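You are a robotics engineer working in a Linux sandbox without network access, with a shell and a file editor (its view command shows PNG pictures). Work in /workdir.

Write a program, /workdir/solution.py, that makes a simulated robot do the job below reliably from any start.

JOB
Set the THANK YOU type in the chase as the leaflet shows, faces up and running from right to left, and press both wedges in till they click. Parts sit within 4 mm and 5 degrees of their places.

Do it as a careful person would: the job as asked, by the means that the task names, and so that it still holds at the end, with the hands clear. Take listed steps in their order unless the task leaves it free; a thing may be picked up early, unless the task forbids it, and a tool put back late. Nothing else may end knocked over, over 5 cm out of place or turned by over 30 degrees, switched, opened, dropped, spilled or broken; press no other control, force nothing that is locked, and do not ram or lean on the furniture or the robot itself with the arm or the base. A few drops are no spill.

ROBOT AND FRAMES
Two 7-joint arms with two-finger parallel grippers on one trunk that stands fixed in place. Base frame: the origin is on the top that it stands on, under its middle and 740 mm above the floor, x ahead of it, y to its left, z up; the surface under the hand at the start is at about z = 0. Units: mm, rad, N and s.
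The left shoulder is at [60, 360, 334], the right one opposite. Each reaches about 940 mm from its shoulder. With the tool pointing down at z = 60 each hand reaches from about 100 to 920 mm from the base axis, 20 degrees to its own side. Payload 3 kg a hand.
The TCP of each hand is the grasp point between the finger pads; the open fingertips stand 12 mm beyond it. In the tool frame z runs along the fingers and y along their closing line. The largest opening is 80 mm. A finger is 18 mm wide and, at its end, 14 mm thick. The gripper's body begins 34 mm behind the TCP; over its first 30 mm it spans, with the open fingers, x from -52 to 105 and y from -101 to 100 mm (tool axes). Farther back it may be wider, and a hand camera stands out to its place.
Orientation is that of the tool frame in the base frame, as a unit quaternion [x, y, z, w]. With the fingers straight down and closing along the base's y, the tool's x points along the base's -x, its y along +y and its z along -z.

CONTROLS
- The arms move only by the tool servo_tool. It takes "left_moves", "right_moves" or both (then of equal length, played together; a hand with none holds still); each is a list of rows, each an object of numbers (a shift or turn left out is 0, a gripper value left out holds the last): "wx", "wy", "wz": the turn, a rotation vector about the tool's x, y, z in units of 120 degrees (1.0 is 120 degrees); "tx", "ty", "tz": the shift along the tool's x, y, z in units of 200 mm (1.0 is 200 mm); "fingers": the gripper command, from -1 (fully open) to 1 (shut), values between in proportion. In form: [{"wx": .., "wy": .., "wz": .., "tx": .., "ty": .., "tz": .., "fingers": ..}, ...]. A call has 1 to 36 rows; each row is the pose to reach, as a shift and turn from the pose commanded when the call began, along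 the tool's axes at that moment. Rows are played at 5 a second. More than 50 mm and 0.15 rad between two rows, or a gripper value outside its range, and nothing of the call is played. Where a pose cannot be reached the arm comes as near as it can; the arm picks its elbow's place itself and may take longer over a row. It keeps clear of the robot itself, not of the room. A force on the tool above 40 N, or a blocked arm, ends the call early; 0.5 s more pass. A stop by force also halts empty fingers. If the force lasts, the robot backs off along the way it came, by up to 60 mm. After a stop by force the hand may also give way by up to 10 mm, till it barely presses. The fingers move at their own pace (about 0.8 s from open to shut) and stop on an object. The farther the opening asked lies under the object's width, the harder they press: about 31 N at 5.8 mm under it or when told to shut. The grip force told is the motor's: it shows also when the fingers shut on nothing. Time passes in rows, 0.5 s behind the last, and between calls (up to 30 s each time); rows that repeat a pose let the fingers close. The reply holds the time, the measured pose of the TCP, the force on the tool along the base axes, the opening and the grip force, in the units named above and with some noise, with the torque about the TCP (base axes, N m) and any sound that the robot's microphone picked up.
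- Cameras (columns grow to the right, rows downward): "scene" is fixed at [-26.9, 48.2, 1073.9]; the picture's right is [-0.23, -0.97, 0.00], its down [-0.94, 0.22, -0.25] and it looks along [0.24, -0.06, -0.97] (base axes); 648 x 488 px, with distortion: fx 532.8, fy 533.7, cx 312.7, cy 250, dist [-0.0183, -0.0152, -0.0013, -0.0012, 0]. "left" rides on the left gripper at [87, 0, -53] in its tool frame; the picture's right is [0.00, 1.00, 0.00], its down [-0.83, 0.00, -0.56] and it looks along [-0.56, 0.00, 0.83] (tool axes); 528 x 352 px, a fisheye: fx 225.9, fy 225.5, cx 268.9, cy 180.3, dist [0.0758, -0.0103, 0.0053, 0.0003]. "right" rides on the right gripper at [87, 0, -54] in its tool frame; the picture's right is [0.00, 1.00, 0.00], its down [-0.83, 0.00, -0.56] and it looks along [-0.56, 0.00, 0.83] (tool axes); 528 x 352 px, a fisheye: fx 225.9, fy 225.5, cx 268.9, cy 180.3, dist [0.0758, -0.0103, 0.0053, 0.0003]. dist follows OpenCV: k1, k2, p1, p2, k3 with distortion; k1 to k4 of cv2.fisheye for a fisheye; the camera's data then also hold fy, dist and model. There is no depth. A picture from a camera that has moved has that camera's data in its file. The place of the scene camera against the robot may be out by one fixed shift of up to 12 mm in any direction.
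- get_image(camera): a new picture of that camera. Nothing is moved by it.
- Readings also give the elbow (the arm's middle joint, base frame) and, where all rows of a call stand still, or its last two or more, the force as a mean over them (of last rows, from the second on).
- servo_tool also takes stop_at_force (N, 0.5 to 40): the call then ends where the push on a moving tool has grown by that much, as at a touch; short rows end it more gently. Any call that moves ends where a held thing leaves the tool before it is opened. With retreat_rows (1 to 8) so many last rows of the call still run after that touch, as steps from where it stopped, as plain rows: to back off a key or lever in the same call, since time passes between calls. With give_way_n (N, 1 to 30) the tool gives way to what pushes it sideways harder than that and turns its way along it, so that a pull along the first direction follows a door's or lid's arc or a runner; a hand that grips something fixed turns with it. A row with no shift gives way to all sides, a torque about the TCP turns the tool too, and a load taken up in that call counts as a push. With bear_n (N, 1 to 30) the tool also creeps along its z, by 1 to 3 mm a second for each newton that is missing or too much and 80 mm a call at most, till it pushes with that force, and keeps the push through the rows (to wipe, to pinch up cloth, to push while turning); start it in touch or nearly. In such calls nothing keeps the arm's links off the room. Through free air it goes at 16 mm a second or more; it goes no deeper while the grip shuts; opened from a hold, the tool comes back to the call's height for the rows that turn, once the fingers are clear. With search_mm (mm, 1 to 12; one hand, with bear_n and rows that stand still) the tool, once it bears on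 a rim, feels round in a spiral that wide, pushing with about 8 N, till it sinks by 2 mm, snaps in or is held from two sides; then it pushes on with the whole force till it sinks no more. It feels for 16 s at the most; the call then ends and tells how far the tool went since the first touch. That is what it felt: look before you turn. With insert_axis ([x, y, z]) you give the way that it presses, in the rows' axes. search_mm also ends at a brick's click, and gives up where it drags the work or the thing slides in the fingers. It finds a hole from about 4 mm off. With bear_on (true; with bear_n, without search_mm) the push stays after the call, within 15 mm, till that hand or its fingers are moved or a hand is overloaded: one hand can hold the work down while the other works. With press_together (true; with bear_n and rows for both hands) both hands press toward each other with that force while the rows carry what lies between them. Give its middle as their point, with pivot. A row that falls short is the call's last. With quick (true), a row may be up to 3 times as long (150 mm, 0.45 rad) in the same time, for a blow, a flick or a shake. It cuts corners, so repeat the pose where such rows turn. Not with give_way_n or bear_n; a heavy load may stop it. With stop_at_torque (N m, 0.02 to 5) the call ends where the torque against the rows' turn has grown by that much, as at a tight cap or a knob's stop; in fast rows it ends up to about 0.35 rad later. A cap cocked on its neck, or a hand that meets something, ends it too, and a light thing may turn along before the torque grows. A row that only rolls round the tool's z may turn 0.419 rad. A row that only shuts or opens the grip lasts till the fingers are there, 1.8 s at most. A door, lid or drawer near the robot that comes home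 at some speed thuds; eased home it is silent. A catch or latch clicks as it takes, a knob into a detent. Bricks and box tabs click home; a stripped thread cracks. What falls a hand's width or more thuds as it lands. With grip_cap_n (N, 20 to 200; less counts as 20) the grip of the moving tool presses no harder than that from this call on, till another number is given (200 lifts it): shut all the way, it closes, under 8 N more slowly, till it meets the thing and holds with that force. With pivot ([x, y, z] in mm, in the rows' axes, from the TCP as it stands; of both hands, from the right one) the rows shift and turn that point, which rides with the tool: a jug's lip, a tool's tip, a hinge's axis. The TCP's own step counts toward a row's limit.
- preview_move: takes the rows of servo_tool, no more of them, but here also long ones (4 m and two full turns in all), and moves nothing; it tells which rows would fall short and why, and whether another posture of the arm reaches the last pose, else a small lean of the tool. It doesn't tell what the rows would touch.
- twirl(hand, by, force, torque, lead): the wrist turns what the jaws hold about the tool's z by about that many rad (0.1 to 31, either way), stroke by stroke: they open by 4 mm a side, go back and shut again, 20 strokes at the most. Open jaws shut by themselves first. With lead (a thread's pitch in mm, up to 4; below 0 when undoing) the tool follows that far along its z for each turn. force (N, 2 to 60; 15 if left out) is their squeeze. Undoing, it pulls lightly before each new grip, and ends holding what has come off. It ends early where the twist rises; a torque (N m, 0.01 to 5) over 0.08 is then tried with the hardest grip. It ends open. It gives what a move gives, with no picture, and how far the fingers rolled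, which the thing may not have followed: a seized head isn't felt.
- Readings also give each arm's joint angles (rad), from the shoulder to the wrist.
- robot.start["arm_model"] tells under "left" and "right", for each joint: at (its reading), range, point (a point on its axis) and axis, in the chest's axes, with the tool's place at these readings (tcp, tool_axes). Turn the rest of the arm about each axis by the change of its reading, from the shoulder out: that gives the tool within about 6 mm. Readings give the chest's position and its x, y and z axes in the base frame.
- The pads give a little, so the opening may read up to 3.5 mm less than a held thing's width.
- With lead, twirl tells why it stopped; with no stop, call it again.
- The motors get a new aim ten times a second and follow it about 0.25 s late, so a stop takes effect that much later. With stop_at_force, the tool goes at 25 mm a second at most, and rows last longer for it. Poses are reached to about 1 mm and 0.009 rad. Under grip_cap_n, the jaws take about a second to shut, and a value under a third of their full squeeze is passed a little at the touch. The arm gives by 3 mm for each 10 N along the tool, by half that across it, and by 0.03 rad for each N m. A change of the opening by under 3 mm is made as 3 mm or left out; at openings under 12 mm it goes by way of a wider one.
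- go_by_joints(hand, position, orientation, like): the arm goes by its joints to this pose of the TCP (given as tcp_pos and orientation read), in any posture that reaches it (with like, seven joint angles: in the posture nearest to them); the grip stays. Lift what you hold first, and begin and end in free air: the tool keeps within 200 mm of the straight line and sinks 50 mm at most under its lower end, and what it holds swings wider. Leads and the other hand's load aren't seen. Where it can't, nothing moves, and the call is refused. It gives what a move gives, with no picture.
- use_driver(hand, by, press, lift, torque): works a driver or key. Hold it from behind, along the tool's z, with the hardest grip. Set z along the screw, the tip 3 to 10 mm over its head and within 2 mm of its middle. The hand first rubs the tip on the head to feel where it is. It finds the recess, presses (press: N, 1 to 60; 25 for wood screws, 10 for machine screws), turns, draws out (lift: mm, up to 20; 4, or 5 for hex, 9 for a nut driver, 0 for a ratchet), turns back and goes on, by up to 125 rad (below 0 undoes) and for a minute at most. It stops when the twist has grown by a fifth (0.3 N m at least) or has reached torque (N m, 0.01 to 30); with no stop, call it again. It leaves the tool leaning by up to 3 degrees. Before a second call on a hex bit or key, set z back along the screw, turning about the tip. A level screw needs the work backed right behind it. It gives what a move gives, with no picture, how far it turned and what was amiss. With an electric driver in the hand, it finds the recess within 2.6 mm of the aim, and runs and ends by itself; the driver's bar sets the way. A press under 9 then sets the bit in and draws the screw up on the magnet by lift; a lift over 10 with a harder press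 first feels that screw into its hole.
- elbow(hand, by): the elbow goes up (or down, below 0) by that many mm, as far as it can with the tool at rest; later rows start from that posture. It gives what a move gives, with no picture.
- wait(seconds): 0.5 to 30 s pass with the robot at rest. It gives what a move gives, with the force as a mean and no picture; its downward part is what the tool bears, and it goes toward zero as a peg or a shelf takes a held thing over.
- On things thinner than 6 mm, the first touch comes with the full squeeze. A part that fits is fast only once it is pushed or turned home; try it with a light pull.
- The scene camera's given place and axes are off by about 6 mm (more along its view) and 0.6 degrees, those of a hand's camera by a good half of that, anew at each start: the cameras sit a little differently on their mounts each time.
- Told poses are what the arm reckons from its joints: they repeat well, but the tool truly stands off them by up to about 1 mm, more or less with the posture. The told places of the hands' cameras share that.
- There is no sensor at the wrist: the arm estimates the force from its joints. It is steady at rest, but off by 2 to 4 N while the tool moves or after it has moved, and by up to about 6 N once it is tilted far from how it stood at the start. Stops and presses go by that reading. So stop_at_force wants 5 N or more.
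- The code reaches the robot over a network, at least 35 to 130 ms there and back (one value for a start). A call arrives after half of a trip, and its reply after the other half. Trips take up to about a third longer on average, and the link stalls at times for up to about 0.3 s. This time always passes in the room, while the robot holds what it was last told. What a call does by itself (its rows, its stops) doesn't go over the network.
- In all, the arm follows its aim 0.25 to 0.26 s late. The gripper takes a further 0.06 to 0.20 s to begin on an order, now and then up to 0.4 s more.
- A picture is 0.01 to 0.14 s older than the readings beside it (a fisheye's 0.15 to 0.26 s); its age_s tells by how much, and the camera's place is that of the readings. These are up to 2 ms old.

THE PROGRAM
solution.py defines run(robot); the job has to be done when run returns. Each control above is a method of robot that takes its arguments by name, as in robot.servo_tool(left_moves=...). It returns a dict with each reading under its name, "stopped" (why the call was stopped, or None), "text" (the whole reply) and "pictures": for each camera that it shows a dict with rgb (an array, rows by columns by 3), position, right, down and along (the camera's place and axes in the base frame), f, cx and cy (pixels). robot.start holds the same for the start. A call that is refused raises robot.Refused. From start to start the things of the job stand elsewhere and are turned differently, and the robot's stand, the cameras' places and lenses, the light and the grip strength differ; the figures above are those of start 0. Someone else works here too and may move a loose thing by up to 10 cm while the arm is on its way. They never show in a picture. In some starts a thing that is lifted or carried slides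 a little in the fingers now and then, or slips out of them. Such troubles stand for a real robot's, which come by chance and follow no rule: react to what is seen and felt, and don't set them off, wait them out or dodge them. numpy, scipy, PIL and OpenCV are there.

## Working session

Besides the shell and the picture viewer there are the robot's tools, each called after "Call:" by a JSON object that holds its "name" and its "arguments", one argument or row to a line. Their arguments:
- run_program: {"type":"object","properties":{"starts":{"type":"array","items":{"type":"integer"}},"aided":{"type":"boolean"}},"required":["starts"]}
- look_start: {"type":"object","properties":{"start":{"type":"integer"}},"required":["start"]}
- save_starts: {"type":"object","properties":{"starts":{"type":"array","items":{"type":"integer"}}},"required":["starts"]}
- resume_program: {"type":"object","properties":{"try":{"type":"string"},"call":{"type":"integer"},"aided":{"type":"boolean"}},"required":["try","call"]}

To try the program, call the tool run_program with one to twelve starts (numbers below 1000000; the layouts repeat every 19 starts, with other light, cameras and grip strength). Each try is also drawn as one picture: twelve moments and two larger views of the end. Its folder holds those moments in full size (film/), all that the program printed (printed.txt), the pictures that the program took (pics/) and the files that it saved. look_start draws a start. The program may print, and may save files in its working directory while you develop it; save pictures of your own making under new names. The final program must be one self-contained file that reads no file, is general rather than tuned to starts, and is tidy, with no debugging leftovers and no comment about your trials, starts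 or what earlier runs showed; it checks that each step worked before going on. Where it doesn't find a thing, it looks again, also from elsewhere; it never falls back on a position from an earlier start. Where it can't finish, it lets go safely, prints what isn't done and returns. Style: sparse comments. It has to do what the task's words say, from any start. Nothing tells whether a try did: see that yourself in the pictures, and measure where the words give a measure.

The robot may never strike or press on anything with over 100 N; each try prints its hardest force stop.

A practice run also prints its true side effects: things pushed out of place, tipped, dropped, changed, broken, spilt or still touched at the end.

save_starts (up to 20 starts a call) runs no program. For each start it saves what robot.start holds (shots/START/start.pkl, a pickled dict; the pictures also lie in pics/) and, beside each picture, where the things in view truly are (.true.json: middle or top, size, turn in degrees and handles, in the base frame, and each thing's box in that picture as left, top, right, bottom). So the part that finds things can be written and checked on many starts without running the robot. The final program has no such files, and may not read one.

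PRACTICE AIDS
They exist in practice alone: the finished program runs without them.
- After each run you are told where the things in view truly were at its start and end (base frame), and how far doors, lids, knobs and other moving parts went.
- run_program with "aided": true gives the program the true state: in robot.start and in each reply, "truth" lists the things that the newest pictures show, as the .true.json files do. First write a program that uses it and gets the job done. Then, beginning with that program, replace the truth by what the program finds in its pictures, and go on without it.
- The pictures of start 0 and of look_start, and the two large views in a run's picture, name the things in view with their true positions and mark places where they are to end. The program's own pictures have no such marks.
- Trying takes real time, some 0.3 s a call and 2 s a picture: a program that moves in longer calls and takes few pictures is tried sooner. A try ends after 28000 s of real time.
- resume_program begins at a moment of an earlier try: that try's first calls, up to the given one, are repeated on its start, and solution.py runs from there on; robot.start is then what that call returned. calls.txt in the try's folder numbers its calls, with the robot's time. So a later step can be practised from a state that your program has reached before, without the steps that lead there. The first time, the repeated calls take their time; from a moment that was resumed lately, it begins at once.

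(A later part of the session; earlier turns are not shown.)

```bash
cd /workdir && cat dev/p3_vision*
```

```text
# ---------------------------------------------------------------- vision

CELL = 4.0
WORTH = np.where(np.arange(10) == INK, 0.45, 1)
UPRIGHT, SIDEWAYS, ENDWISE = np.eye(3), turn(X, 90), turn(Y, 90)


def ramp(x, zero, one):
    return np.clip((x - zero) / (one - zero), 0, 1)


def colour_maps(rgb):
    """How well each pixel fits each colour, after balancing on the table's white."""
    log = np.log(cv2.GaussianBlur(rgb, (0, 0), 0.6) + 6)
    u, v = log[..., 0] - log[..., 1], log[..., 1] - log[..., 2]
    grey = (np.abs(u) < 0.22) & (np.abs(v) < 0.22) & (rgb.max(-1) < 250) & (rgb.min(-1) > 25)
    white = grey & (log[..., 1] >= np.percentile(log[..., 1][grey], 55))
    u, v = u - np.median(u[white]), v - np.median(v[white])
    hue, tint = np.degrees(np.arctan2(v, u)), np.hypot(u, v)
    light = np.exp(log.max(-1) - np.median(log.max(-1)[white]))

    def band(low, high):
        return ramp(hue, low - 4, low + 4) * ramp(hue, high + 4, high - 4)

    return np.stack([
        band(38, 85) * ramp(tint, 0.13, 0.25), band(48, 90) * ramp(tint, 0.07, 0.13) * ramp(tint, 0.5, 0.38),
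        band(10, 44) * ramp(tint, 0.2, 0.35), band(-20, 14) * ramp(tint, 0.25, 0.45),
        band(100, 145) * ramp(tint, 0.15, 0.3), np.maximum(ramp(tint, 0.36, 0.2), ramp(light, 0.18, 0.12)),
        band(66, 92) * ramp(tint, 0.4, 0.65), ramp(light, 0.65, 0.35) * ramp(tint, 0.35, 0.15),
        ramp(light, 0.45, 0.65) * ramp(tint, 0.2, 0.1), band(143, 176) * ramp(tint, 0.2, 0.35)], -1), light


def sample(image, uv):
    flat = np.float32(uv).reshape(-1, uv.shape[-2], 2)
    return cv2.remap(image, flat, None, cv2.INTER_LINEAR).reshape(uv.shape[:-1] + image.shape[2:])


def hidden(points, eye, boxes):
    """Whether a box stands between the eye and each point."""
    blocked = np.zeros(points.shape[:-1], bool)
    for pose, half in boxes:
        start, run = (eye - pose.p) @ pose.R, (points - eye) @ pose.R + 1e-9
        a, b = (0.7 - half - start) / run, (half - 0.7 - start) / run
        enter, leave = np.minimum(a, b).max(-1), np.maximum(a, b).min(-1)
        blocked |= (enter < leave) & (enter < 0.995) & (leave > 0)
    return blocked


class View:
    """A picture of a hand's camera; mount is how the camera truly sits against its told place."""

    def __init__(self, picture, tool, opening, mount):
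        self.picture, self.tool = picture, tool
        axes = np.array([picture['right'], picture['down'], picture['along']]).T
        self.told = Pose(picture['position'], Rotation.from_matrix(axes).as_matrix())
        self.eye = self.told @ mount
        self.rgb = np.float32(picture['rgb'])
        maps, self.light = colour_maps(self.rgb)
        self.maps = [np.ascontiguousarray(maps[..., i], np.float32) for i in range(maps.shape[-1])]
        v, u = np.indices(self.light.shape)
        self.clear = np.float32((np.hypot(u - picture['cx'], v - picture['cy']) < 250)
                                & (v < 328 - (u - picture['cx']) ** 2 / 1300))
        for finger in finger_boxes(opening):
            outline = cv2.convexHull(np.int32(self.project(tool(box_skin(finger, 50))).round()))
            cv2.fillConvexPoly(self.clear, outline, 0)
        self.clear = cv2.erode(self.clear, np.ones((5, 5)), borderValue=0)

    def project(self, points):
        q, c = (points - self.eye.p) @ self.eye.R, self.picture
        r = np.hypot(q[..., 0], q[..., 1]) + 1e-9
        t = np.minimum(np.arctan2(r, q[..., 2]), 1.5)
        scale = t * np.polyval([*c['dist'][3::-1], 1], t * t) / r
        return q[..., :2] * scale[..., None] * [c['f'], c['fy']] + [c['cx'], c['cy']]

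    def sees(self, points, cover=()):
        return (sample(self.clear, self.project(points)) > 0.9) & ~hidden(points, self.eye.p, cover)

    def spots(self, shape, pose, cover=()):
        """The shape's spots that face the camera: their places, colours, areas as seen and how glare may hide them."""
        points = pose(shape.spots[:, :3])
        normals = shape.spots[:, 3:6] @ pose.R.T
        facing = np.sum(unit(self.eye.p - points) * normals, 1)
        glare = (normals[:, 2] > 0.7) * ramp(facing, 0.7, 0.55)
        seen = (facing > 0.05) & self.sees(points, cover)
        return points[seen], shape.spots[seen, 7].astype(int), (shape.spots[:, 6] * facing)[seen], glare[seen]

    def edges(self, shape, pose, reach, cover=()):
        """Finds the outline within reach (px): points, pixels per mm of their shift, offsets and strengths."""
        points = pose(shape.edges[:, :3])
        along, normal, beyond = (shape.edges[:, i:i + 3] @ pose.R.T for i in (3, 6, 9))
        sight = unit(self.eye.p - points)
        facing, other = np.sum(sight * normal, 1), np.sum(sight * beyond, 1)
        crease = (other > 0.15) & (normal[:, 2] > beyond[:, 2] + 0.3) & (np.sum(normal * beyond, 1) < 0.5) & shape.plain
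        use = (facing > 0) & (other <= 0) | crease & (facing > 0.15)
        if use.any():
            use[use] = self.sees(points[use], cover)
        if not use.any():
            return np.zeros((0, 3)), np.zeros((0, 3)), np.zeros(0), np.zeros(0)
        points, along, crease, colours = points[use], along[use], crease[use], shape.edges[use, 12].astype(int)
        uv = self.project(points)
        slope = (self.project(points[:, None] + 0.1 * np.eye(3)) - uv[:, None]) / 0.1
        outward = unit(np.einsum('nij,ni->nj', slope, along))[:, ::-1] * [-1, 1]
        steps = np.arange(-reach - 2, reach + 2.01, 0.5)
        line = uv[:, None] + steps[:, None] * outward[:, None]
        rgb, fits = sample(self.rgb, line), np.zeros(line.shape[:2])
        for colour in set(colours):
            fits[colours == colour] = sample(self.maps[colour], line[colours == colour])
        inner, outer = fits[:, :-6], fits[:, 6:]
        gate = np.where(crease[:, None], np.minimum(inner, outer), np.maximum(inner - outer, 0))
        gate *= sample(self.clear, line)[:, 3:-3]
        change = np.linalg.norm(rgb[:, 4:-2] - rgb[:, 2:-4], axis=-1)
        peak = (change[:, 1:-1] >= change[:, :-2]) & (change[:, 1:-1] > change[:, 2:])
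        merit = peak * (np.sqrt(change) * gate)[:, 1:-1] / (1 + (steps[4:-4] / reach) ** 2)
        rows, best = np.arange(len(points)), merit.argmax(1) + 1
        a, b, c = (change[rows, best + k] for k in (-1, 0, 1))
        offset = steps[best + 3] + np.clip(0.25 * (a - c) / np.minimum(a - 2 * b + c, -1e-6), -0.3, 0.3)
        strength = (merit.max(1) > 0) * ramp(gate[rows, best], 0.05, 0.4) * ramp(b, 3, 10)
        return points, np.einsum('nij,nj->ni', slope, outward), offset, strength


def motion_columns(points, slopes, centre):
    return np.hstack([slopes, np.radians(np.cross(points - centre, slopes))])


def solve(columns, offsets, strengths, scale, stiffness, pull=0):
    """A least-squares step that pays little heed to stray offsets."""
    weights = strengths
    for _ in range(4):
        step = np.linalg.solve((columns.T * weights) @ columns + np.diag(stiffness),
                               (columns.T * weights) @ offsets + stiffness * pull)
        weights = strengths / (1 + ((offsets - columns @ step) / scale) ** 2) ** 1.5
    return step


LOOSE, FLAT = np.array([30, 30, 10, 15, 15, 30]), np.array([30, 30, 0.01, 0.01, 0.01, 30])


def fit(shape, pose, views, cover=(), reaches=(7, 5, 3, 2, 1.5), doubt=LOOSE, axes=UPRIGHT):
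    """Moves the pose till the outline lies on the pictures' edges; doubt is how far off it may be (mm, degrees)."""
    first, basis = pose, np.kron(np.eye(2), axes)
    for reach in reaches:
        edges = [view.edges(shape, pose, reach, cover) for view in views]
        points, slopes, offsets, strengths = map(np.concatenate, zip(*edges))
        step = solve(motion_columns(points, slopes, pose.p) @ basis, offsets, strengths, reach / 3,
                     (reach / 2 / np.array(doubt)) ** 2, first.offset_from(pose) @ basis)
        pose = pose.nudged(basis @ step)
    return pose


def judge(shape, pose, views, cover=()):
    """The area (mm2) that the pose explains, its share of the area in sight, the share of the outline found, and
    how well a letter's wood and ink go with the pixels' warmth. Each view may be off by a millimetre of its own."""
    gain = area = found = length = like = letter = 0
    for view in views:
        _, slopes, offsets, strengths = view.edges(shape, pose, 2.5, cover)
        shift = solve(slopes, offsets, strengths, 1, np.full(3, 1 + strengths.sum() / 25))
        found, length = found + strengths @ ramp(np.abs(offsets - slopes @ shift), 1.3, 0.3), length + len(offsets)
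        points, colours, areas, glare = view.spots(shape, pose + shift, cover)
        if not len(points):
            continue
        uv = view.project(points)
        fits = np.choose(colours, [sample(m, uv) for m in view.maps])
        areas = areas * np.maximum(fits * (colours != INK), 1 - 0.8 * glare)
        gain, area = gain + areas @ ((1 + WORTH[colours]) * fits - 1), area + areas @ WORTH[colours]
        face = (points - pose.p - shift) @ pose.R[:, 2] > 9
        if 50 < (colours[face] == INK).sum() < face.sum() - 20:
            warmth = sample(view.rgb, uv[face]) @ [1, 0, -1]
            like, letter = like + face.sum() * np.corrcoef(warmth, colours[face] == WOOD)[0, 1], letter + face.sum()
    return gain / len(views), gain / max(area, 1), found / max(length, 1), like / letter if letter else 0.7


def sweep(poses_by_shape, views, centre, radius, pitch, floors, cover=()):
    """Tries each shape and turn at all places near the centre and on all floors; the best places, best first."""
    trials = [(shape, R) for shape, turns in poses_by_shape for R in turns]
    extent = max(np.linalg.norm(shape.size) for shape, _ in trials)
    n = fft.next_fast_len(int((2 * radius + 1.25 * extent) / pitch))
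    ticks = (np.arange(n) - n // 2) * pitch
    grid = np.stack([*np.meshgrid(ticks + centre[0], ticks + centre[1], indexing='ij'), np.zeros((n, n))], -1)
    spectra = np.zeros((len(floors), len(trials), n, n // 2 + 1), np.complex64)
    for view in views:
        sight = unit(view.eye.p - centre)
        planes = [grid + (floor + 15) * Z for floor in floors]
        pixels, seen = [view.project(p) for p in planes], [view.sees(p, cover) for p in planes]
        scene, row = {}, 0
        for shape, turns in poses_by_shape:
            turns = np.array(turns)
            points = shape.spots[:, :3] @ turns.transpose(0, 2, 1)
            points[..., 2] += np.array([rest_height(shape, R) for R in turns])[:, None] - 15
            cells = np.round((points[..., :2] - points[..., 2:] * sight[:2] / sight[2]) / pitch).astype(int) % n
            cells = (np.arange(len(turns))[:, None] * n + cells[..., 0]) * n + cells[..., 1]
            areas = shape.spots[:, 6] * np.maximum((sight @ turns) @ shape.spots[:, 3:6].T, 0)
            for colour in set(shape.spots[:, 7].astype(int)):
                if colour not in scene:
                    scene[colour] = fft.rfft2(np.float32([((1 + WORTH[colour]) * sample(view.maps[colour], uv) - 1) * s
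                                                          for uv, s in zip(pixels, seen)]))
                own = shape.spots[:, 7] == colour
                stamps = np.bincount(cells[:, own].ravel(), areas[:, own].ravel(), len(turns) * n * n)
                spectra[:, row:row + len(turns)] += scene[colour][:, None] * fft.rfft2(np.float32(stamps).reshape(-1, n, n)).conj()
            row += len(turns)
    near = np.hypot(*np.meshgrid(ticks, ticks)) <= radius
    scores = fft.irfft2(spectra, (n, n))[:, :, near].transpose(1, 0, 2).reshape(len(trials), -1) / len(views)
    results = []
    for (shape, R), score in zip(trials, scores):
        floor, place = divmod(score.argmax(), near.sum())
        results.append((score.max(), shape, Pose(grid[near][place] + (floors[floor] + rest_height(shape, R)) * Z, R)))
    return sorted(results, key=lambda r: -r[0])


def underside(R):
    """The part's axis that points most nearly down."""
    k = np.abs(R[2]).argmax()
    return -np.sign(R[2, k]) * np.eye(3)[k]


def rest_height(shape, R):
    return 0 if shape is CHASE else np.abs(R[2]) @ shape.size / 2


def calibrate(views, chase):
    """Fits the camera's mount and the chase's place together, from pictures taken at several turns of the hand."""
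    mount = np.zeros(6)
    doubt = np.r_[FLAT, 5, 5, 9, 0.7, 0.7, 0.7]
    for reach in (14, 10, 7, 5, 3, 2, 2, 1.5, 1.5):
        rows = []
        for view in views:
            points, slopes, offsets, strengths = view.edges(CHASE, chase, reach, placed(CHASE, chase))
            own = motion_columns((points - view.eye.p) @ view.told.R, slopes @ view.told.R, 0)
            rows.append((np.hstack([motion_columns(points, slopes, chase.p), -own]), offsets, strengths))
        step = solve(*map(np.concatenate, zip(*rows)), reach / 3, (reach / 2 / doubt) ** 2, np.r_[np.zeros(6), -mount])
        chase, mount = chase.nudged(step[:6]), mount + step[6:]
        for view in views:
            view.eye = view.told @ Pose().nudged(mount)
    return Pose().nudged(mount), chase


def placed(shape, pose):
    return [(pose @ frame, half) for frame, half in shape.boxes]


def alike(shape, R, other, tolerance=0.45):
    return np.abs(R @ np.array(shape.symmetries) - other).max((1, 2)).min() < tolerance


def spun(shape, stances, step):
    """The stances turned about the vertical, without those that look alike."""
    turns = []
    for R in (turn(Z, yaw) @ stance for stance in stances for yaw in range(0, 360, step)):
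        if not turns or np.abs(np.array(turns)[:, None] - R @ np.array(shape.symmetries)).max((2, 3)).min() > 0.01:
            turns.append(R)
    return shape, turns


USUAL = [spun(block, [UPRIGHT], 10) for block in BLOCKS] + [
    spun(BAR, [UPRIGHT, ENDWISE], 4), spun(WEDGE, [UPRIGHT, SIDEWAYS, ENDWISE, turn(X, 180)], 12)]
TOPPLED = [spun(block, [SIDEWAYS, SIDEWAYS.T, ENDWISE, ENDWISE.T, turn(X, 180)], 12) for block in BLOCKS]


def tumbled(shape):
    """All the ways in which the shape may have come to lean on something."""
    if shape is BAR:
        return [spun(BAR, [turn(X, pitch) @ turn(Y, roll) for roll in (0, 45, 90, 135)], 4) for pitch in (0, 7, 14)]
    stances = [UPRIGHT, SIDEWAYS, SIDEWAYS.T, ENDWISE, ENDWISE.T, turn(X, 180)]
    return [spun(shape, [turn(axis, tilt) @ R for R in stances], 15) for axis in (X, Y) for tilt in (-23, 23, 45)]


def find_chase(views):
    found = sweep([spun(CHASE, [UPRIGHT], 6)], views, np.array([340, -70, 0]), 300, 5, [0])
    pose = fit(CHASE, found[0][2], views, doubt=FLAT)
    return pose if judge(CHASE, pose, views)[0] > 3500 else None


def find_leaflet(views):
    """Its body as a box, by matching the tones of its lower row of pictures."""
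    pattern = np.ones((28, 102), np.float32)
    for tone, left, right, top, bottom in ((0.7, 3, 24, 6, 23), (0.7, 28, 49, 6, 23), (0.35, 54, 75, 3, 19),
                                           (0.35, 77, 100, 3, 23)):
        pattern[top:bottom, left:right] = tone
    z, y = np.meshgrid(np.arange(118, 6, -4), np.arange(500, -600, -4), indexing='ij')
    best = 0.5, None
    for x, yaw in product(range(400, 640, 4), range(-12, 13, 3)):
        frame = Pose((x, 0, 0), turn(Z, yaw) @ turn(Y, 27))
        points = frame(np.stack([0 * y, y, z], -1))
        tones, weights = 0, 1e-3
        for view in views:
            uv = view.project(points)
            clear = sample(view.clear, uv)
            tones, weights = tones + clear * (np.minimum(sample(view.light, uv), 1) - 0.8), weights + clear
        match = cv2.matchTemplate(np.float32(tones / weights), pattern, cv2.TM_CCOEFF_NORMED)[0]
        if match.max() > best[0]:
            best = match.max(), box((0, -212, 0), (60, 212, 297), frame @ Pose(Y * (298 - 4 * match.argmax())))
    return best[1]


class Part:
    """A shape at a pose, with how well the pictures bear it out."""

    def __init__(self, shape, pose, views=(), cover=()):
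        self.shape, self.pose, self.rivals, self.checked = shape, pose, [], False
        if views:
            self.gain, self.share, self.sharp, self.like = judge(shape, pose, views, cover)
            self.faced = max(unit(view.eye.p - pose.p) @ pose.R[:, 2] for view in views)
            evenness = 1 if shape.plain else 3 * (self.faced < 0.2)
            self.merit = (self.gain * np.clip(self.share / (0.8 if shape.plain else 0.9), 0, 1) ** evenness
                          * (0.3 + self.sharp) * max(self.like / 0.7, 0.1) ** 2)
            self.merit *= 1.06 if np.abs(pose.R[2]).max() > 0.9999 else 1
            self.sure = (self.share > (0.45 if shape.plain else 0.3) and self.sharp > (0.28 if self.share > 0.6 else 0.38)
                         and self.gain > 0.2 * np.prod(np.sort(shape.size)[1:]))

    def resembles(self, other):
        return self.shape is other.shape and alike(self.shape, self.pose.R, other.pose.R)

    def overlaps(self, other):
        return min(box_gap(self.pose.p, other.boxes()), box_gap(other.pose.p, self.boxes())) < 3

    def is_borne(self, on_mat, cover):
        """False for a part that would lean or hover over the bare mat."""
        skin = box_skin(self.boxes(4)[0], 10)
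        level = np.abs(self.pose.R[2]).max() > 0.999 and self.pose.p[2] < rest_height(self.shape, self.pose.R) + 3
        return level or not on_mat(skin).all() or box_gap(skin, cover).min() < 0

    def is_plain_to_see(self):
        """Whether no other reading of the pictures comes close; of a toppled block only its face's side counts."""
        rivals, face = self.rivals, self.pose.R[:, 2]
        if self.shape in BLOCKS:
            if face[2] > -0.7 and self.faced < (0.7 if face[2] > 0.7 else 0.45):
                return False
            rivals = [part for part in rivals if face[2] > 0.7 or part.pose.R[:, 2] @ face < 0.7]
        return not rivals or rivals[0].merit < 0.94 * self.merit

    def boxes(self, margin=0):
        return [(pose, half + margin) for pose, half in placed(self.shape, self.pose)]


def nearest_views(views, point, cover, count=4):
    around = point + 14 * np.array([X, -X, Y, -Y, Z, 0 * Z])
    ranked = sorted(((v.sees(around, cover).mean() ** 2 / np.linalg.norm(v.eye.p - point), i)
                     for i, v in enumerate(views)), reverse=True)
    return [views[i] for merit, i in ranked[:count] if merit > 0.6 * ranked[0][0]]


def leanings(shape, R):
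    """Turns near R, as the shape would take them with one side on a board's edge."""
    ahead = R[:, np.argmax(shape.size * (np.abs(R[2]) < 0.5))]
    turns = []
    for way in (turn(Z, bearing) @ ahead for bearing in range(0, 360, 45)):
        slope = min(17, np.degrees(10 / (np.abs(way @ R) @ shape.size)))
        turns += [turn(np.cross(way, Z), slope) @ turn(Z, yaw) @ R for yaw in ((0,) if shape is BAR else (-4, 4))]
    return shape, turns


def shortlist(kinds, views, point, floors, cover):
    """The best poses that take in the point and differ in shape or turn; a wedge gets some in each stance."""
    found = []
    for long, radius, pitch in ((False, 22, 1.5), (True, 80, 3)):
        group = [kind for kind in kinds if (kind[0] is BAR) == long]
        batches = np.cumsum([len(turns) for _, turns in group]) * len(floors) * (1 + 2 * long) // 1500
        for batch in set(batches):
            found += sweep([kind for kind, b in zip(group, batches) if b == batch], views, point, radius, pitch, floors, cover)
    best = []
    for score, shape, pose in sorted(found, key=lambda f: -f[0]):
        if score < (0.4 * best[0][0] if best else 40) or len(best) >= (12 if best and best[0][1] is WEDGE else 8):
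            break
        same = [p.R for _, s, p in best if s is shape and (underside(p.R) @ underside(pose.R)) ** 2 > 0.5]
        if len(same) < 4 and not any(alike(shape, pose.R, R) for R in same) and box_gap(point, placed(shape, pose)) < 9:
            best.append((score, shape, pose))
    return [(shape, pose) for _, shape, pose in best]


def identify(views, point, kinds, cover, floors=(0, BOARD), hints=()):
    """The candidates for a thing at the point, best first."""
    def fitted(trials, doubt):
        return [Part(shape, fit(shape, pose, views, cover, (4, 3, 2, 1.5), doubt), views, cover) for shape, pose in trials]

    flat = shortlist(kinds, views, point, floors, cover)
    leaning = shortlist([leanings(shape, pose.R) for shape, pose in flat], views, point, floors, cover)
    hinted = [(part.shape, part.pose) for part in hints if box_gap(point, part.boxes()) < 9]
    parts = sorted(fitted(flat, FLAT) + fitted(leaning[:6] + hinted, LOOSE), key=lambda part: -part.merit)
    if parts and parts[0].shape is WEDGE:
        parts += fitted([(WEDGE, parts[0].pose @ Pose(R=R)) for R in (turn(X, 180), SIDEWAYS, SIDEWAYS.T)], (30, 30, 2, 2, 2, 30))
    parts += fitted([(part.shape, part.pose) for part in parts[:2]], LOOSE)
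    return sorted((part for part in parts if part.sure and box_gap(part.pose.p, cover) > 0), key=lambda part: -part.merit)


def plan_view(views, centre, radius, height, colours, cover):
    """A grid over the table, and how far the pictures show one of the colours at each of its points."""
    ticks = np.arange(-radius, radius + 1, CELL)
    x, y = np.meshgrid(ticks, ticks, indexing='ij')
    grid = np.stack([x + centre[0], y + centre[1], np.full(x.shape, height)], -1)
    colour, weights = 0, 1e-3
    for view in views:
        weight = view.sees(grid, cover) * (300 / np.linalg.norm(grid - view.eye.p, axis=-1)) ** 6
        colour = colour + weight * sample(np.max(view.maps[colours], 0), view.project(grid))
        weights = weights + weight
    return grid, colour / weights * (np.hypot(x, y) <= radius)


def find_parts(views, centre, radius, chase, cover, hints, dropped, on_mat):
    """The parts that lie round the centre; those that were dropped may lean in any way."""
    grid, colour = plan_view(views, centre, radius, max(18, centre[2]), slice(INK), cover)
    colour *= box_gap(grid, [box((-300, -560, -99), (320, 560, 99), chase)]) < 0
    parts = []
    for _ in range(40):
        heat = ndimage.gaussian_filter(colour, 2.2)
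        if heat.max() < 0.15:
            break
        point = grid.reshape(-1, 3)[heat.argmax()]
        floors = (0, BOARD, RIM, FLOOR + 23) if box_gap(point, placed(CHASE, chase)) < 35 else (0, BOARD)
        known = cover + [b for part in parts for b in part.boxes(2.5)]
        near, found = nearest_views(views, point, known), []
        for kinds in [USUAL, TOPPLED, *map(tumbled, dropped)] if near else []:
            found += [part for part in identify(near, point, kinds, known, floors, hints) if part.is_borne(on_mat, known)]
            found.sort(key=lambda part: -part.merit)
            if heat.max() < 0.4 or found and found[0].share > 0.6 and found[0].sharp > 0.45:
                break
        print(point, heat.max().round(2), len(near), ['%s %d %d %.2f %.2f %.2f' % (p.shape.name, p.merit, p.gain, p.share, p.sharp, p.like) for p in found[:4]]) if VERBOSE else 0  # DEBUG
        if found:
            parts.append(found[0])
            found[0].rivals = [part for part in found if not part.resembles(found[0])]
            colour *= box_gap(grid, found[0].boxes()) > 7
        colour *= np.linalg.norm(grid - point, axis=-1) > 14
    return parts
VERBOSE = 0  # DEBUG
```

```bash
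cd /workdir && sed -n 1,380p dev/p4_job.py
```

```text
# ---------------------------------------------------------------- holds

def places():
    """Each part's place in the chase, in the leaflet's order; the rows are packed to the right."""
    slots = []
    for row, x in ((FAR_ROW, INNER[0] - 20), (NEAR_ROW, INNER[0] - 78)):
        y = -INNER[1]
        for shape in row[::-1]:
            slots.append((shape, Pose((x, y + shape.size[1] / 2, FLOOR + 11.5))))
            y += shape.size[1]
        slots.append((BAR, Pose((x - 29, 0, FLOOR + 7.5))))
    return slots + [(WEDGE, Pose((9 - INNER[0], np.mean(pair), FLOOR + 17))) for pair in (GUIDES[:2], GUIDES[2:])]


SLOTS = places()
CARRY = 60.0


def cheapest(options, price, limit=12.0, slack=0.6):
    """The best of (prior, option) pairs; price gives an option's further cost and its result."""
    best = limit, None
    for prior, option in sorted(options, key=lambda pair: pair[0]):
        if prior > best[0] - slack:
            break
        cost, result = price(*option)
        if prior + cost < best[0]:
            best = prior + cost, result
    return best


def misgiving(tool, tried, within):
    """A cost on tool poses near those that have not got the job on."""
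    return 3 * sum(np.abs(tool.offset_from(pose)).max() < within for pose in tried)


def turns_needed(shape, down):
    return int(1 + min((down @ symmetry)[2] for symmetry in shape.symmetries).round())


def width_of(shape, hold):
    return np.abs(hold.R[:, 1]) @ shape.size


def make_hold(shape, closing, down, lean, depth, shift=0):
    """The tool's pose in the part's axes, with the fingers' lowest corner depth below the part's top."""
    z, across = turn(closing, lean) @ down, np.cross(closing, down)
    reach = TIP * (z @ down) + 9 * abs(z @ across)
    p = down * (depth - reach - np.abs(down) @ shape.size / 2) + across * (shift - 6 * (z @ across))
    return Pose(p, np.array([np.cross(closing, z), closing, z]).T)


def setting_holds(shape):
    """Holds in which an upright part can go into the chase, each with a cost."""
    if shape is BAR:
        ways = [(0.1 * (6.5 - depth) + abs(shift) / 25, 0, depth, shift)
                for depth in (6.5, 5) for shift in (0, -12, 12, -24, 24)]
    else:
        depths = (16, 11) if shape is WEDGE else (11.5, 9, 7)
        ways = [(abs(lean) / 15 + 0.25 * (depths[0] - depth) + abs(shift) / 6, lean, depth, shift)
                for lean in (0, -12, 12) for depth in depths for shift in ((0,) if shape is WEDGE else (0, -5, 5))]
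    closing = Y if shape is WEDGE else X
    return [(cost, make_hold(shape, sign * closing, -Z, *way)) for cost, *way in ways for sign in (1, -1)]


def floor_gap(shape, hold, down):
    """The gap between the hand and a floor on which the part lies with that side down."""
    hand = hold(np.vstack([HAND_HULL, finger_skin(width_of(shape, hold))]))
    return np.abs(down) @ shape.size / 2 - (hand @ down).max()


def moving_holds(shape, down):
    """Holds for putting a part on the mat, each with a cost and the side that then lies down."""
    holds = []
    height = np.abs(down) @ shape.size
    for closing in (c for c in (X, -X, Y, -Y, Z, -Z) if c @ down == 0 and np.abs(c) @ shape.size < 60):
        across = np.cross(closing, down)
        length = np.abs(across) @ shape.size
        for depth in (min(height - 2.5, 16), min(height - 6, 12), 6):
            shallow = 0.2 * max(11 - depth, 0)
            for lean, shift in product((0, 20, -20, 35, -35, 50), (0, length / 5, -length / 5)):
                cost = 2 * (turns_needed(shape, down) > 0) + shallow + abs(lean) / 40 + 0.8 * (shift != 0)
                holds.append((cost, make_hold(shape, closing, down, lean, depth, shift), down))
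            for lean, margin in product((50, 55), (5, 2) if length < 60 else ()):
                cost = 2 * (turns_needed(shape, down) > 0) + shallow + 4 - margin / 3
                holds.append((cost, make_hold(shape, closing, down, lean, depth, margin - length / 2), down))
            for lean, back in product((45, 50, 55, 60, -30, -35, -40, -45), (0.1, 0.25)):
                below = np.sign(lean) * across
                if turns_needed(shape, below) < turns_needed(shape, down):
                    hold = make_hold(shape, closing, down, lean, depth, -np.sign(lean) * back * length)
                    holds.append((shallow + 2 * back, hold, below))
    return [(cost, hold, below) for cost, hold, below in holds if floor_gap(shape, hold, below) > 2]


def way_out(tool):
    """The direction in which the fingers leave a part: across the jaws, between the tool's axis and up."""
    up = unit(Z - (Z @ tool.R[:, 1]) * tool.R[:, 1])
    return unit(up - tool.R[:, 2])


def load_of(shape, hold):
    return hold.inv()(box_skin(shape.boxes[0], 40))


def standoff(tool, load):
    """The pose on the way out from which hand and load pass over everything that lies on the table."""
    way = way_out(tool)
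    low = tool(np.vstack([HAND_HULL, load]))[:, 2].min()
    return tool + way * max((CARRY - low) / way[2], 40)


def seating(index, hold):
    """The part's way into its place, in the chase's axes, and the step (mm) of each leg."""
    shape, slot = SLOTS[index]
    if shape is WEDGE:
        return [slot + shift for shift in ((-6, 0, 24), (-6, 0, 13.3), (2, 0, 13.3), (-0.3, 0, 13.3), (0, 0, 5))], [5, 2, 2, 2, 2]
    if shape is BAR:
        slot = slot.nudged(np.array([0, -1.2, 0, 6, 0, 0]))
    barrier = FLOOR + 23 if shape is BAR else RIM if shape in FAR_ROW else FLOOR + 15
    rise = max(0.5, barrier + 1.3 - (slot @ hold)(finger_skin(width_of(shape, hold)))[:, 2].min())
    if shape is BAR:
        shifts = [(-3, 3.5, rise + 10), (-3, 3.5, rise), (-1, 0, rise), (0.2, 0, rise)]
    elif SLOTS[index + 1][0] is BAR:
        shifts = [(-6, 4, 25), (-6, 4, 16.5), (-6, -0.7, 16.5), (-6, 0.4, 16.5), (-6, 0.4, rise), (0.2, 0.4, rise)]
    else:
        shifts = [(-7, 5, 25), (-7, 5, rise), (-1, -0.3, rise), (0.2, -0.3, rise)]
    return [slot + shift for shift in shifts], [5] + [2.2] * (len(shifts) - 1)


# ---------------------------------------------------------------- the job

class Job:
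    def __init__(self, robot):
        self.robot = robot
        self.arms = left, right = Arm(robot, 'left'), Arm(robot, 'right')
        left.other, right.other = right, left
        left.obstacles = right.obstacles = lambda: POST + self.tall
        self.arm = right
        self.tall, self.loose, self.failed, self.rests, self.dropped = [], [], [], [], []
        self.seated, self.clicked = set(), set()
        self.chase = self.mat = self.carried = self.origin = self.grip_width = None
        self.audited = True

    # what stands where

    def in_chase(self):
        return [Part(SLOTS[i][0], self.chase @ SLOTS[i][1]) for i in self.seated]

    def boxes(self, but=None):
        return placed(CHASE, self.chase) + [b for part in self.loose + self.in_chase() if part is not but for b in part.boxes()]

    def fixed_cover(self):
        guides = [(pose, half + 2.5) for pose, half in placed(CHASE, self.chase)[-len(GUIDES):]]
        return self.tall + placed(CHASE, self.chase) + guides + [b for part in self.in_chase() for b in part.boxes(3)]

    def on_mat(self, points):
        grid, green = self.mat
        cells = np.clip(np.round((points[..., :2] - grid[0, 0, :2]) / CELL).astype(int), 0, len(grid) - 1)
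        return green[cells[..., 0], cells[..., 1]]

    def clearance(self, tool, opening, boxes):
        """The least gap of hand and fingers to the table and the things on it, on the way in to a pose."""
        points = tool(np.vstack([HAND_SKIN, finger_skin(opening)]))
        points = points[points[:, 2] < CARRY]
        if not len(points):
            return CARRY
        floor = (points[:, 2] - BOARD * ~self.on_mat(points)).min()
        points = np.vstack([points + rise * way_out(tool) for rise in (0, 8, 20)])
        near = [(pose, half) for pose, half in boxes if np.linalg.norm(pose.p - tool.p) < 190 + half.max()]
        return min(floor + 2, box_gap(points, near).min())

    # looking

    def look(self):
        arm = self.arm
        time.sleep(0.4)
        reply = self.robot.get_image(camera=arm.side)
        view = View(reply['pictures'][arm.side], arm.pose, arm.opening, arm.mount)
        record(self, view, reply)  # DEBUG
        return view

    def go(self, arm, pose, then=()):
        self.arm = arm
        arm.go(pose, then)

    def look_from(self, stations):
        views = []
        for arm, pose in stations:
            try:
                self.go(arm, pose)
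                views.append(self.look())
            except Setback as setback:
                print('no look from there:', setback)  # DEBUG
        return views

    def nearer_arm(self, y):
        return self.arms[int(y < 0)]

    def find_fixtures(self):
        self.tall = [box((490, -700, 0), (900, 700, 200))]
        for x, ys, z in ((380, (60, -200), 290), (360, (-320, -80, 160), 330), (330, (220, 0, -250), 260)):
            views = self.look_from([(self.arms[1], pointing_down((x, y, z), 0, 10)) for y in ys])
            chase, leaflet = (find_chase(views), find_leaflet(views)) if views else (None, None)
            if chase and leaflet:
                self.chase, self.tall = chase, [leaflet]
                return
        raise Setback('the chase or the leaflet was not found')

    def calibrate(self, arm):
        stations = [(arm, pointing_down(self.chase.p + height * Z, -arm.outward * yaw, lean))
                    for yaw, height, lean in ((0, 90, 10), (80, 130, 20), (160, 90, 10), (80, 60, 5))]
        views = self.look_from(stations)
        mount, chase = calibrate(views, self.chase) if len(views) > 2 else (None, None)
        if not mount or judge(CHASE, chase, views, placed(CHASE, chase))[2] < 0.4:
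            raise Setback('the %s camera could not be calibrated on the chase' % arm.side)
        arm.mount, self.chase = mount, chase

    def update(self, views, centre, radius, doubted=()):
        """Refits the known parts round the centre, forgets those that are gone and adds those that are new."""
        fixed, doubted, unseen = self.fixed_cover(), list(doubted), []
        self.loose = [part for part in self.loose if part not in doubted]
        for old in [part for part in self.loose if np.linalg.norm((part.pose.p - centre)[:2]) < radius + 30]:
            cover = fixed + [b for part in self.loose + doubted if not part.overlaps(old) for b in part.boxes()]
            near = nearest_views(views, old.pose.p, cover)
            if len(near) > 1:
                new = Part(old.shape, fit(old.shape, old.pose, near, cover, doubt=(5, 5, 3, 4, 4, 5)), near, cover)
                if new.sure and new.sharp > 0.5 and not any(part.overlaps(new) for part in doubted):
                    old.pose = new.pose
                else:
                    self.loose.remove(old)
                    doubted.append(old)
                    unseen += [old] * bool(new.share > 0.2)
        known = fixed + [b for part in self.loose for b in part.boxes(3)]
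        found = find_parts(views, centre, radius, self.chase, known, doubted, self.dropped, self.on_mat)
        found = [part for part in found if not any(
            part.shape is other.shape and np.linalg.norm(part.pose.p - other.pose.p) < 16 for other in self.in_chase())]
        self.loose += found + [old for old in unseen if not any(part.overlaps(old) for part in found)]

    def look_round(self, point):
        x, y = np.clip(point[0], 300, self.chase.p[0] + 100), point[1]
        views = self.look_from([(self.nearer_arm(y), pointing_down((x + dx, y + dy, 170), 0, 24))
                                for dx, dy in ((-30, -70), (30, 0), (-30, 70))])
        if views:
            self.update(views, point * [1, 1, 0], 150)

    def survey(self, shift=0):
        ys = self.chase.p[1] + shift + np.arange(-480, 481, 160)
        rows = ((300 + shift / 2, 26), (self.chase.p[0] + 100 - shift / 2, 18))
        stations = [(self.nearer_arm(y), pointing_down((x, y, 190), 0, lean))
                    for i, y in enumerate(ys if self.arm.outward < 0 else ys[::-1]) for x, lean in rows[::(-1) ** i]]
        views = self.look_from(stations)
        if not views:
            raise Setback('the table could not be looked over')
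        grid, green = plan_view(views, self.chase.p, 320, 0, slice(MAT, None), self.tall)
        self.mat = grid, ndimage.minimum_filter(ndimage.gaussian_filter(green, 1.5), 3) > 0.5
        self.loose = []
        self.update(views, self.chase.p, 650)
        report(self, 'survey')  # DEBUG

    def vantage(self, part, views, tried):
        """Moves to a new place for a close look: a block is seen by its face, a bar side-on, a wedge in profile."""
        centre, R = part.pose.p, part.pose.R
        axis = R[:, 0 if abs(R[2, 1]) > 0.7 else 1]
        heading = np.degrees(np.arctan2(axis[1], axis[0])) + 90 * (part.shape is BAR)
        face = R[:, 2] if part.shape in BLOCKS and R[2, 2] > -0.5 else Z
        urge = 0 if part.shape is WEDGE else 3 if any(unit(v.eye.p - centre) @ face > 0.7 for v in views) else 10
        options = []
        for key in set(product(range(2), (-15, 0, 20, 40), range(0, 360, 45), (0, -70, 70))) - tried:
            side, lean, yaw, shift = key
            arm = self.arms[side]
            pose = pointing_down(centre, heading + yaw, lean) @ Pose((0, shift, -72))
            eye = pose((87, 0, -53))
            askew = (abs(np.sin(np.radians(yaw + 45 * (len(views) == 1 and part.shape is WEDGE)))) * (1.5 if part.shape.plain else 0.1)
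                     + urge * max(0, 0.78 - unit(eye - centre) @ face) + abs(lean + 15 * (part.shape is WEDGE)) / 40)
            known = sum(max(0, 90 - np.linalg.norm(eye - view.eye.p)) / 25 for view in views)
            options.append((abs(shift) / 70 + askew + known + 0.6 * (arm is not self.arm)
                            + 0.002 * angle_between(pose.R[:, 0], arm.pose.R[:, 0]), (arm, pose, key)))
        _, choice = cheapest(options, lambda arm, pose, key: (arm.effort(pose), (arm, pose, key)), 16)
        if not choice:
            raise Setback('no place from which to see the %s' % part.shape.name)
        tried.add(choice[2])
        return self.look_from([choice[:2]])

    def inspect(self, part):
        """Looks closely till it is plain what lies at the part's place and how; returns that, if anything."""
        views, tried, found = [], set(), None
        for _ in range(6):
            views += self.vantage(found or part, views, tried)
            if len(views) < 2:
                continue
            self.update(views, part.pose.p, 65, [found or part])
            found = min(self.loose, key=lambda p: box_gap(part.pose.p, p.boxes()), default=None)
            if not found or box_gap(part.pose.p, found.boxes()) > 5:
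                return self.look_round(part.pose.p)
            found.checked = True
            report(self, 'inspect', found, len(views))  # DEBUG
            if len(views) >= 4 or found.is_plain_to_see():
                break
        return found

    def fetch(self, shape):
        """A closely seen part of that shape."""
        def promise(part):
            if part.shape is shape:
                return 3 + part.checked - np.linalg.norm(part.pose.p - self.chase.p) / 1000
            if part.checked and part.pose.R[2, 2] > 0.7 or part.shape.plain or shape.plain:
                return 0
            twins = sum(p.shape is part.shape for p in self.loose) + any(SLOTS[i][0] is part.shape for i in self.seated)
            return (twins > 1) + (part.pose.R[2, 2] < 0.7) + max(
                [r.merit / part.merit for r in part.rivals if r.shape is shape], default=0)

        for attempt in range(8):
            part = max(self.loose, key=promise, default=None)
            if not part or promise(part) < 0.5:
                self.survey(np.random.default_rng(len(self.failed) + attempt).uniform(-60, 60))
                continue
            part = self.inspect(part)
            if part and (part.shape is shape or shape in BLOCKS and part.shape in BLOCKS and part.pose.R[2, 2] < 0.7):
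                return part
        raise Setback('the %s was not found' % shape.name)

    def refit_chase(self, views, cover=()):
        cover = self.boxes() + list(cover)
        chase = fit(CHASE, self.chase, views, cover, doubt=(30, 30, 0.5, 0.1, 0.1, 30))
        if judge(CHASE, chase, views, cover)[2] < (0.18 if np.abs(chase.offset_from(self.chase)).max() < 2.5 else 0.3):
            raise Setback('the chase is not where it was')
        print('      chase', chase.offset_from(self.chase)[[0, 1, 2, 5]], '%.2f' % judge(CHASE, chase, views, cover)[2])  # DEBUG
        self.chase = Pose(chase.p * [1, 1, 0], turn(Z, chase.offset_from(Pose())[5]))
        return chase

    # planning

    def pick_cost(self, arm, part, hold, boxes):
        """The cost of taking the part in this hold, and the opening to come in with."""
        tool, width = part.pose @ hold, width_of(part.shape, hold)
        options = []
        for gap, extra in ((7, 0), (3.5, 0.6)):
            room = self.clearance(tool, width + 2 * gap, boxes)
            options.append((extra + 0.5 * max(0, 4 - room) if room > 1 else np.inf, width + 2 * gap))
        cost, opening = min(options)
        cost += misgiving(tool, self.failed, 8)
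        if cost < np.inf:
            cost += arm.effort(standoff(tool, load_of(part.shape, hold)), tool) + 0.6 * (arm is not self.arm)
        return cost, opening

    def plan_setting(self, part, boxes, holds):
        shape = part.shape
        slot = next((pose for i, (other, pose) in enumerate(SLOTS) if other is shape and i not in self.seated), Pose(20 * Z))

        def price(arm, pose, hold):
            cost, opening = self.pick_cost(arm, Part(shape, pose), hold, boxes)
            tool = self.chase @ slot @ hold
            if cost < np.inf:
                cost += arm.effort(standoff(tool, load_of(shape, hold)), tool)
            return cost, (arm, hold, opening, pose)

        poses = [part.pose @ Pose(R=R) for R in shape.symmetries if (part.pose.R @ R)[2, 2] > 0.7]
        return cheapest([(cost, (arm, pose, hold)) for cost, hold in holds for arm in self.arms for pose in poses],
                        price, 9, 1.2)

    def plan_rolling(self, bar, boxes):
        """The fingertips bear on the bar's top close to its edge, and follow it round as it tips."""
        along = unit(bar.pose.R[:, 1] * [1, 1, 0])
        arc = [turn(Z, -angle)[:2, :2] @ (-4.5, 15) for angle in range(0, 61, 10)]
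        options = []
        for way, flip in product((np.cross(along, Z), np.cross(Z, along)), (1, -1)):
            R = np.array([flip * way, np.cross(-Z, flip * way), -Z]).T
            edge = bar.pose.p * [1, 1, 0] + 7.5 * way
            tools = [Pose(edge + (x + 9) * way + (z + TIP) * Z, R) for x, z in arc]
            if min(self.clearance(tool, 40, boxes) for tool in (tools[0], tools[-1])) > 3:
                options += [(0.6 * (arm is not self.arm), (arm, tools)) for arm in self.arms]
        return cheapest(options, lambda arm, tools: (arm.effort(tools[0] + 50 * Z, tools[0], tools[-1]), (arm, tools)))

    def plan_resting(self, arm, shape, hold, down, but):
        """A free place on the mat for a part in this hold, from which its next step can be taken."""
        boxes = self.boxes(but)
        lean = np.degrees(np.arctan2(hold.R[:, 2] @ np.cross(hold.R[:, 1], down), hold.R[:, 2] @ down))
        skin = box_skin(shape.boxes[0], 14)
        spots = self.mat[0][::8, ::8][self.mat[1][::8, ::8]]
```

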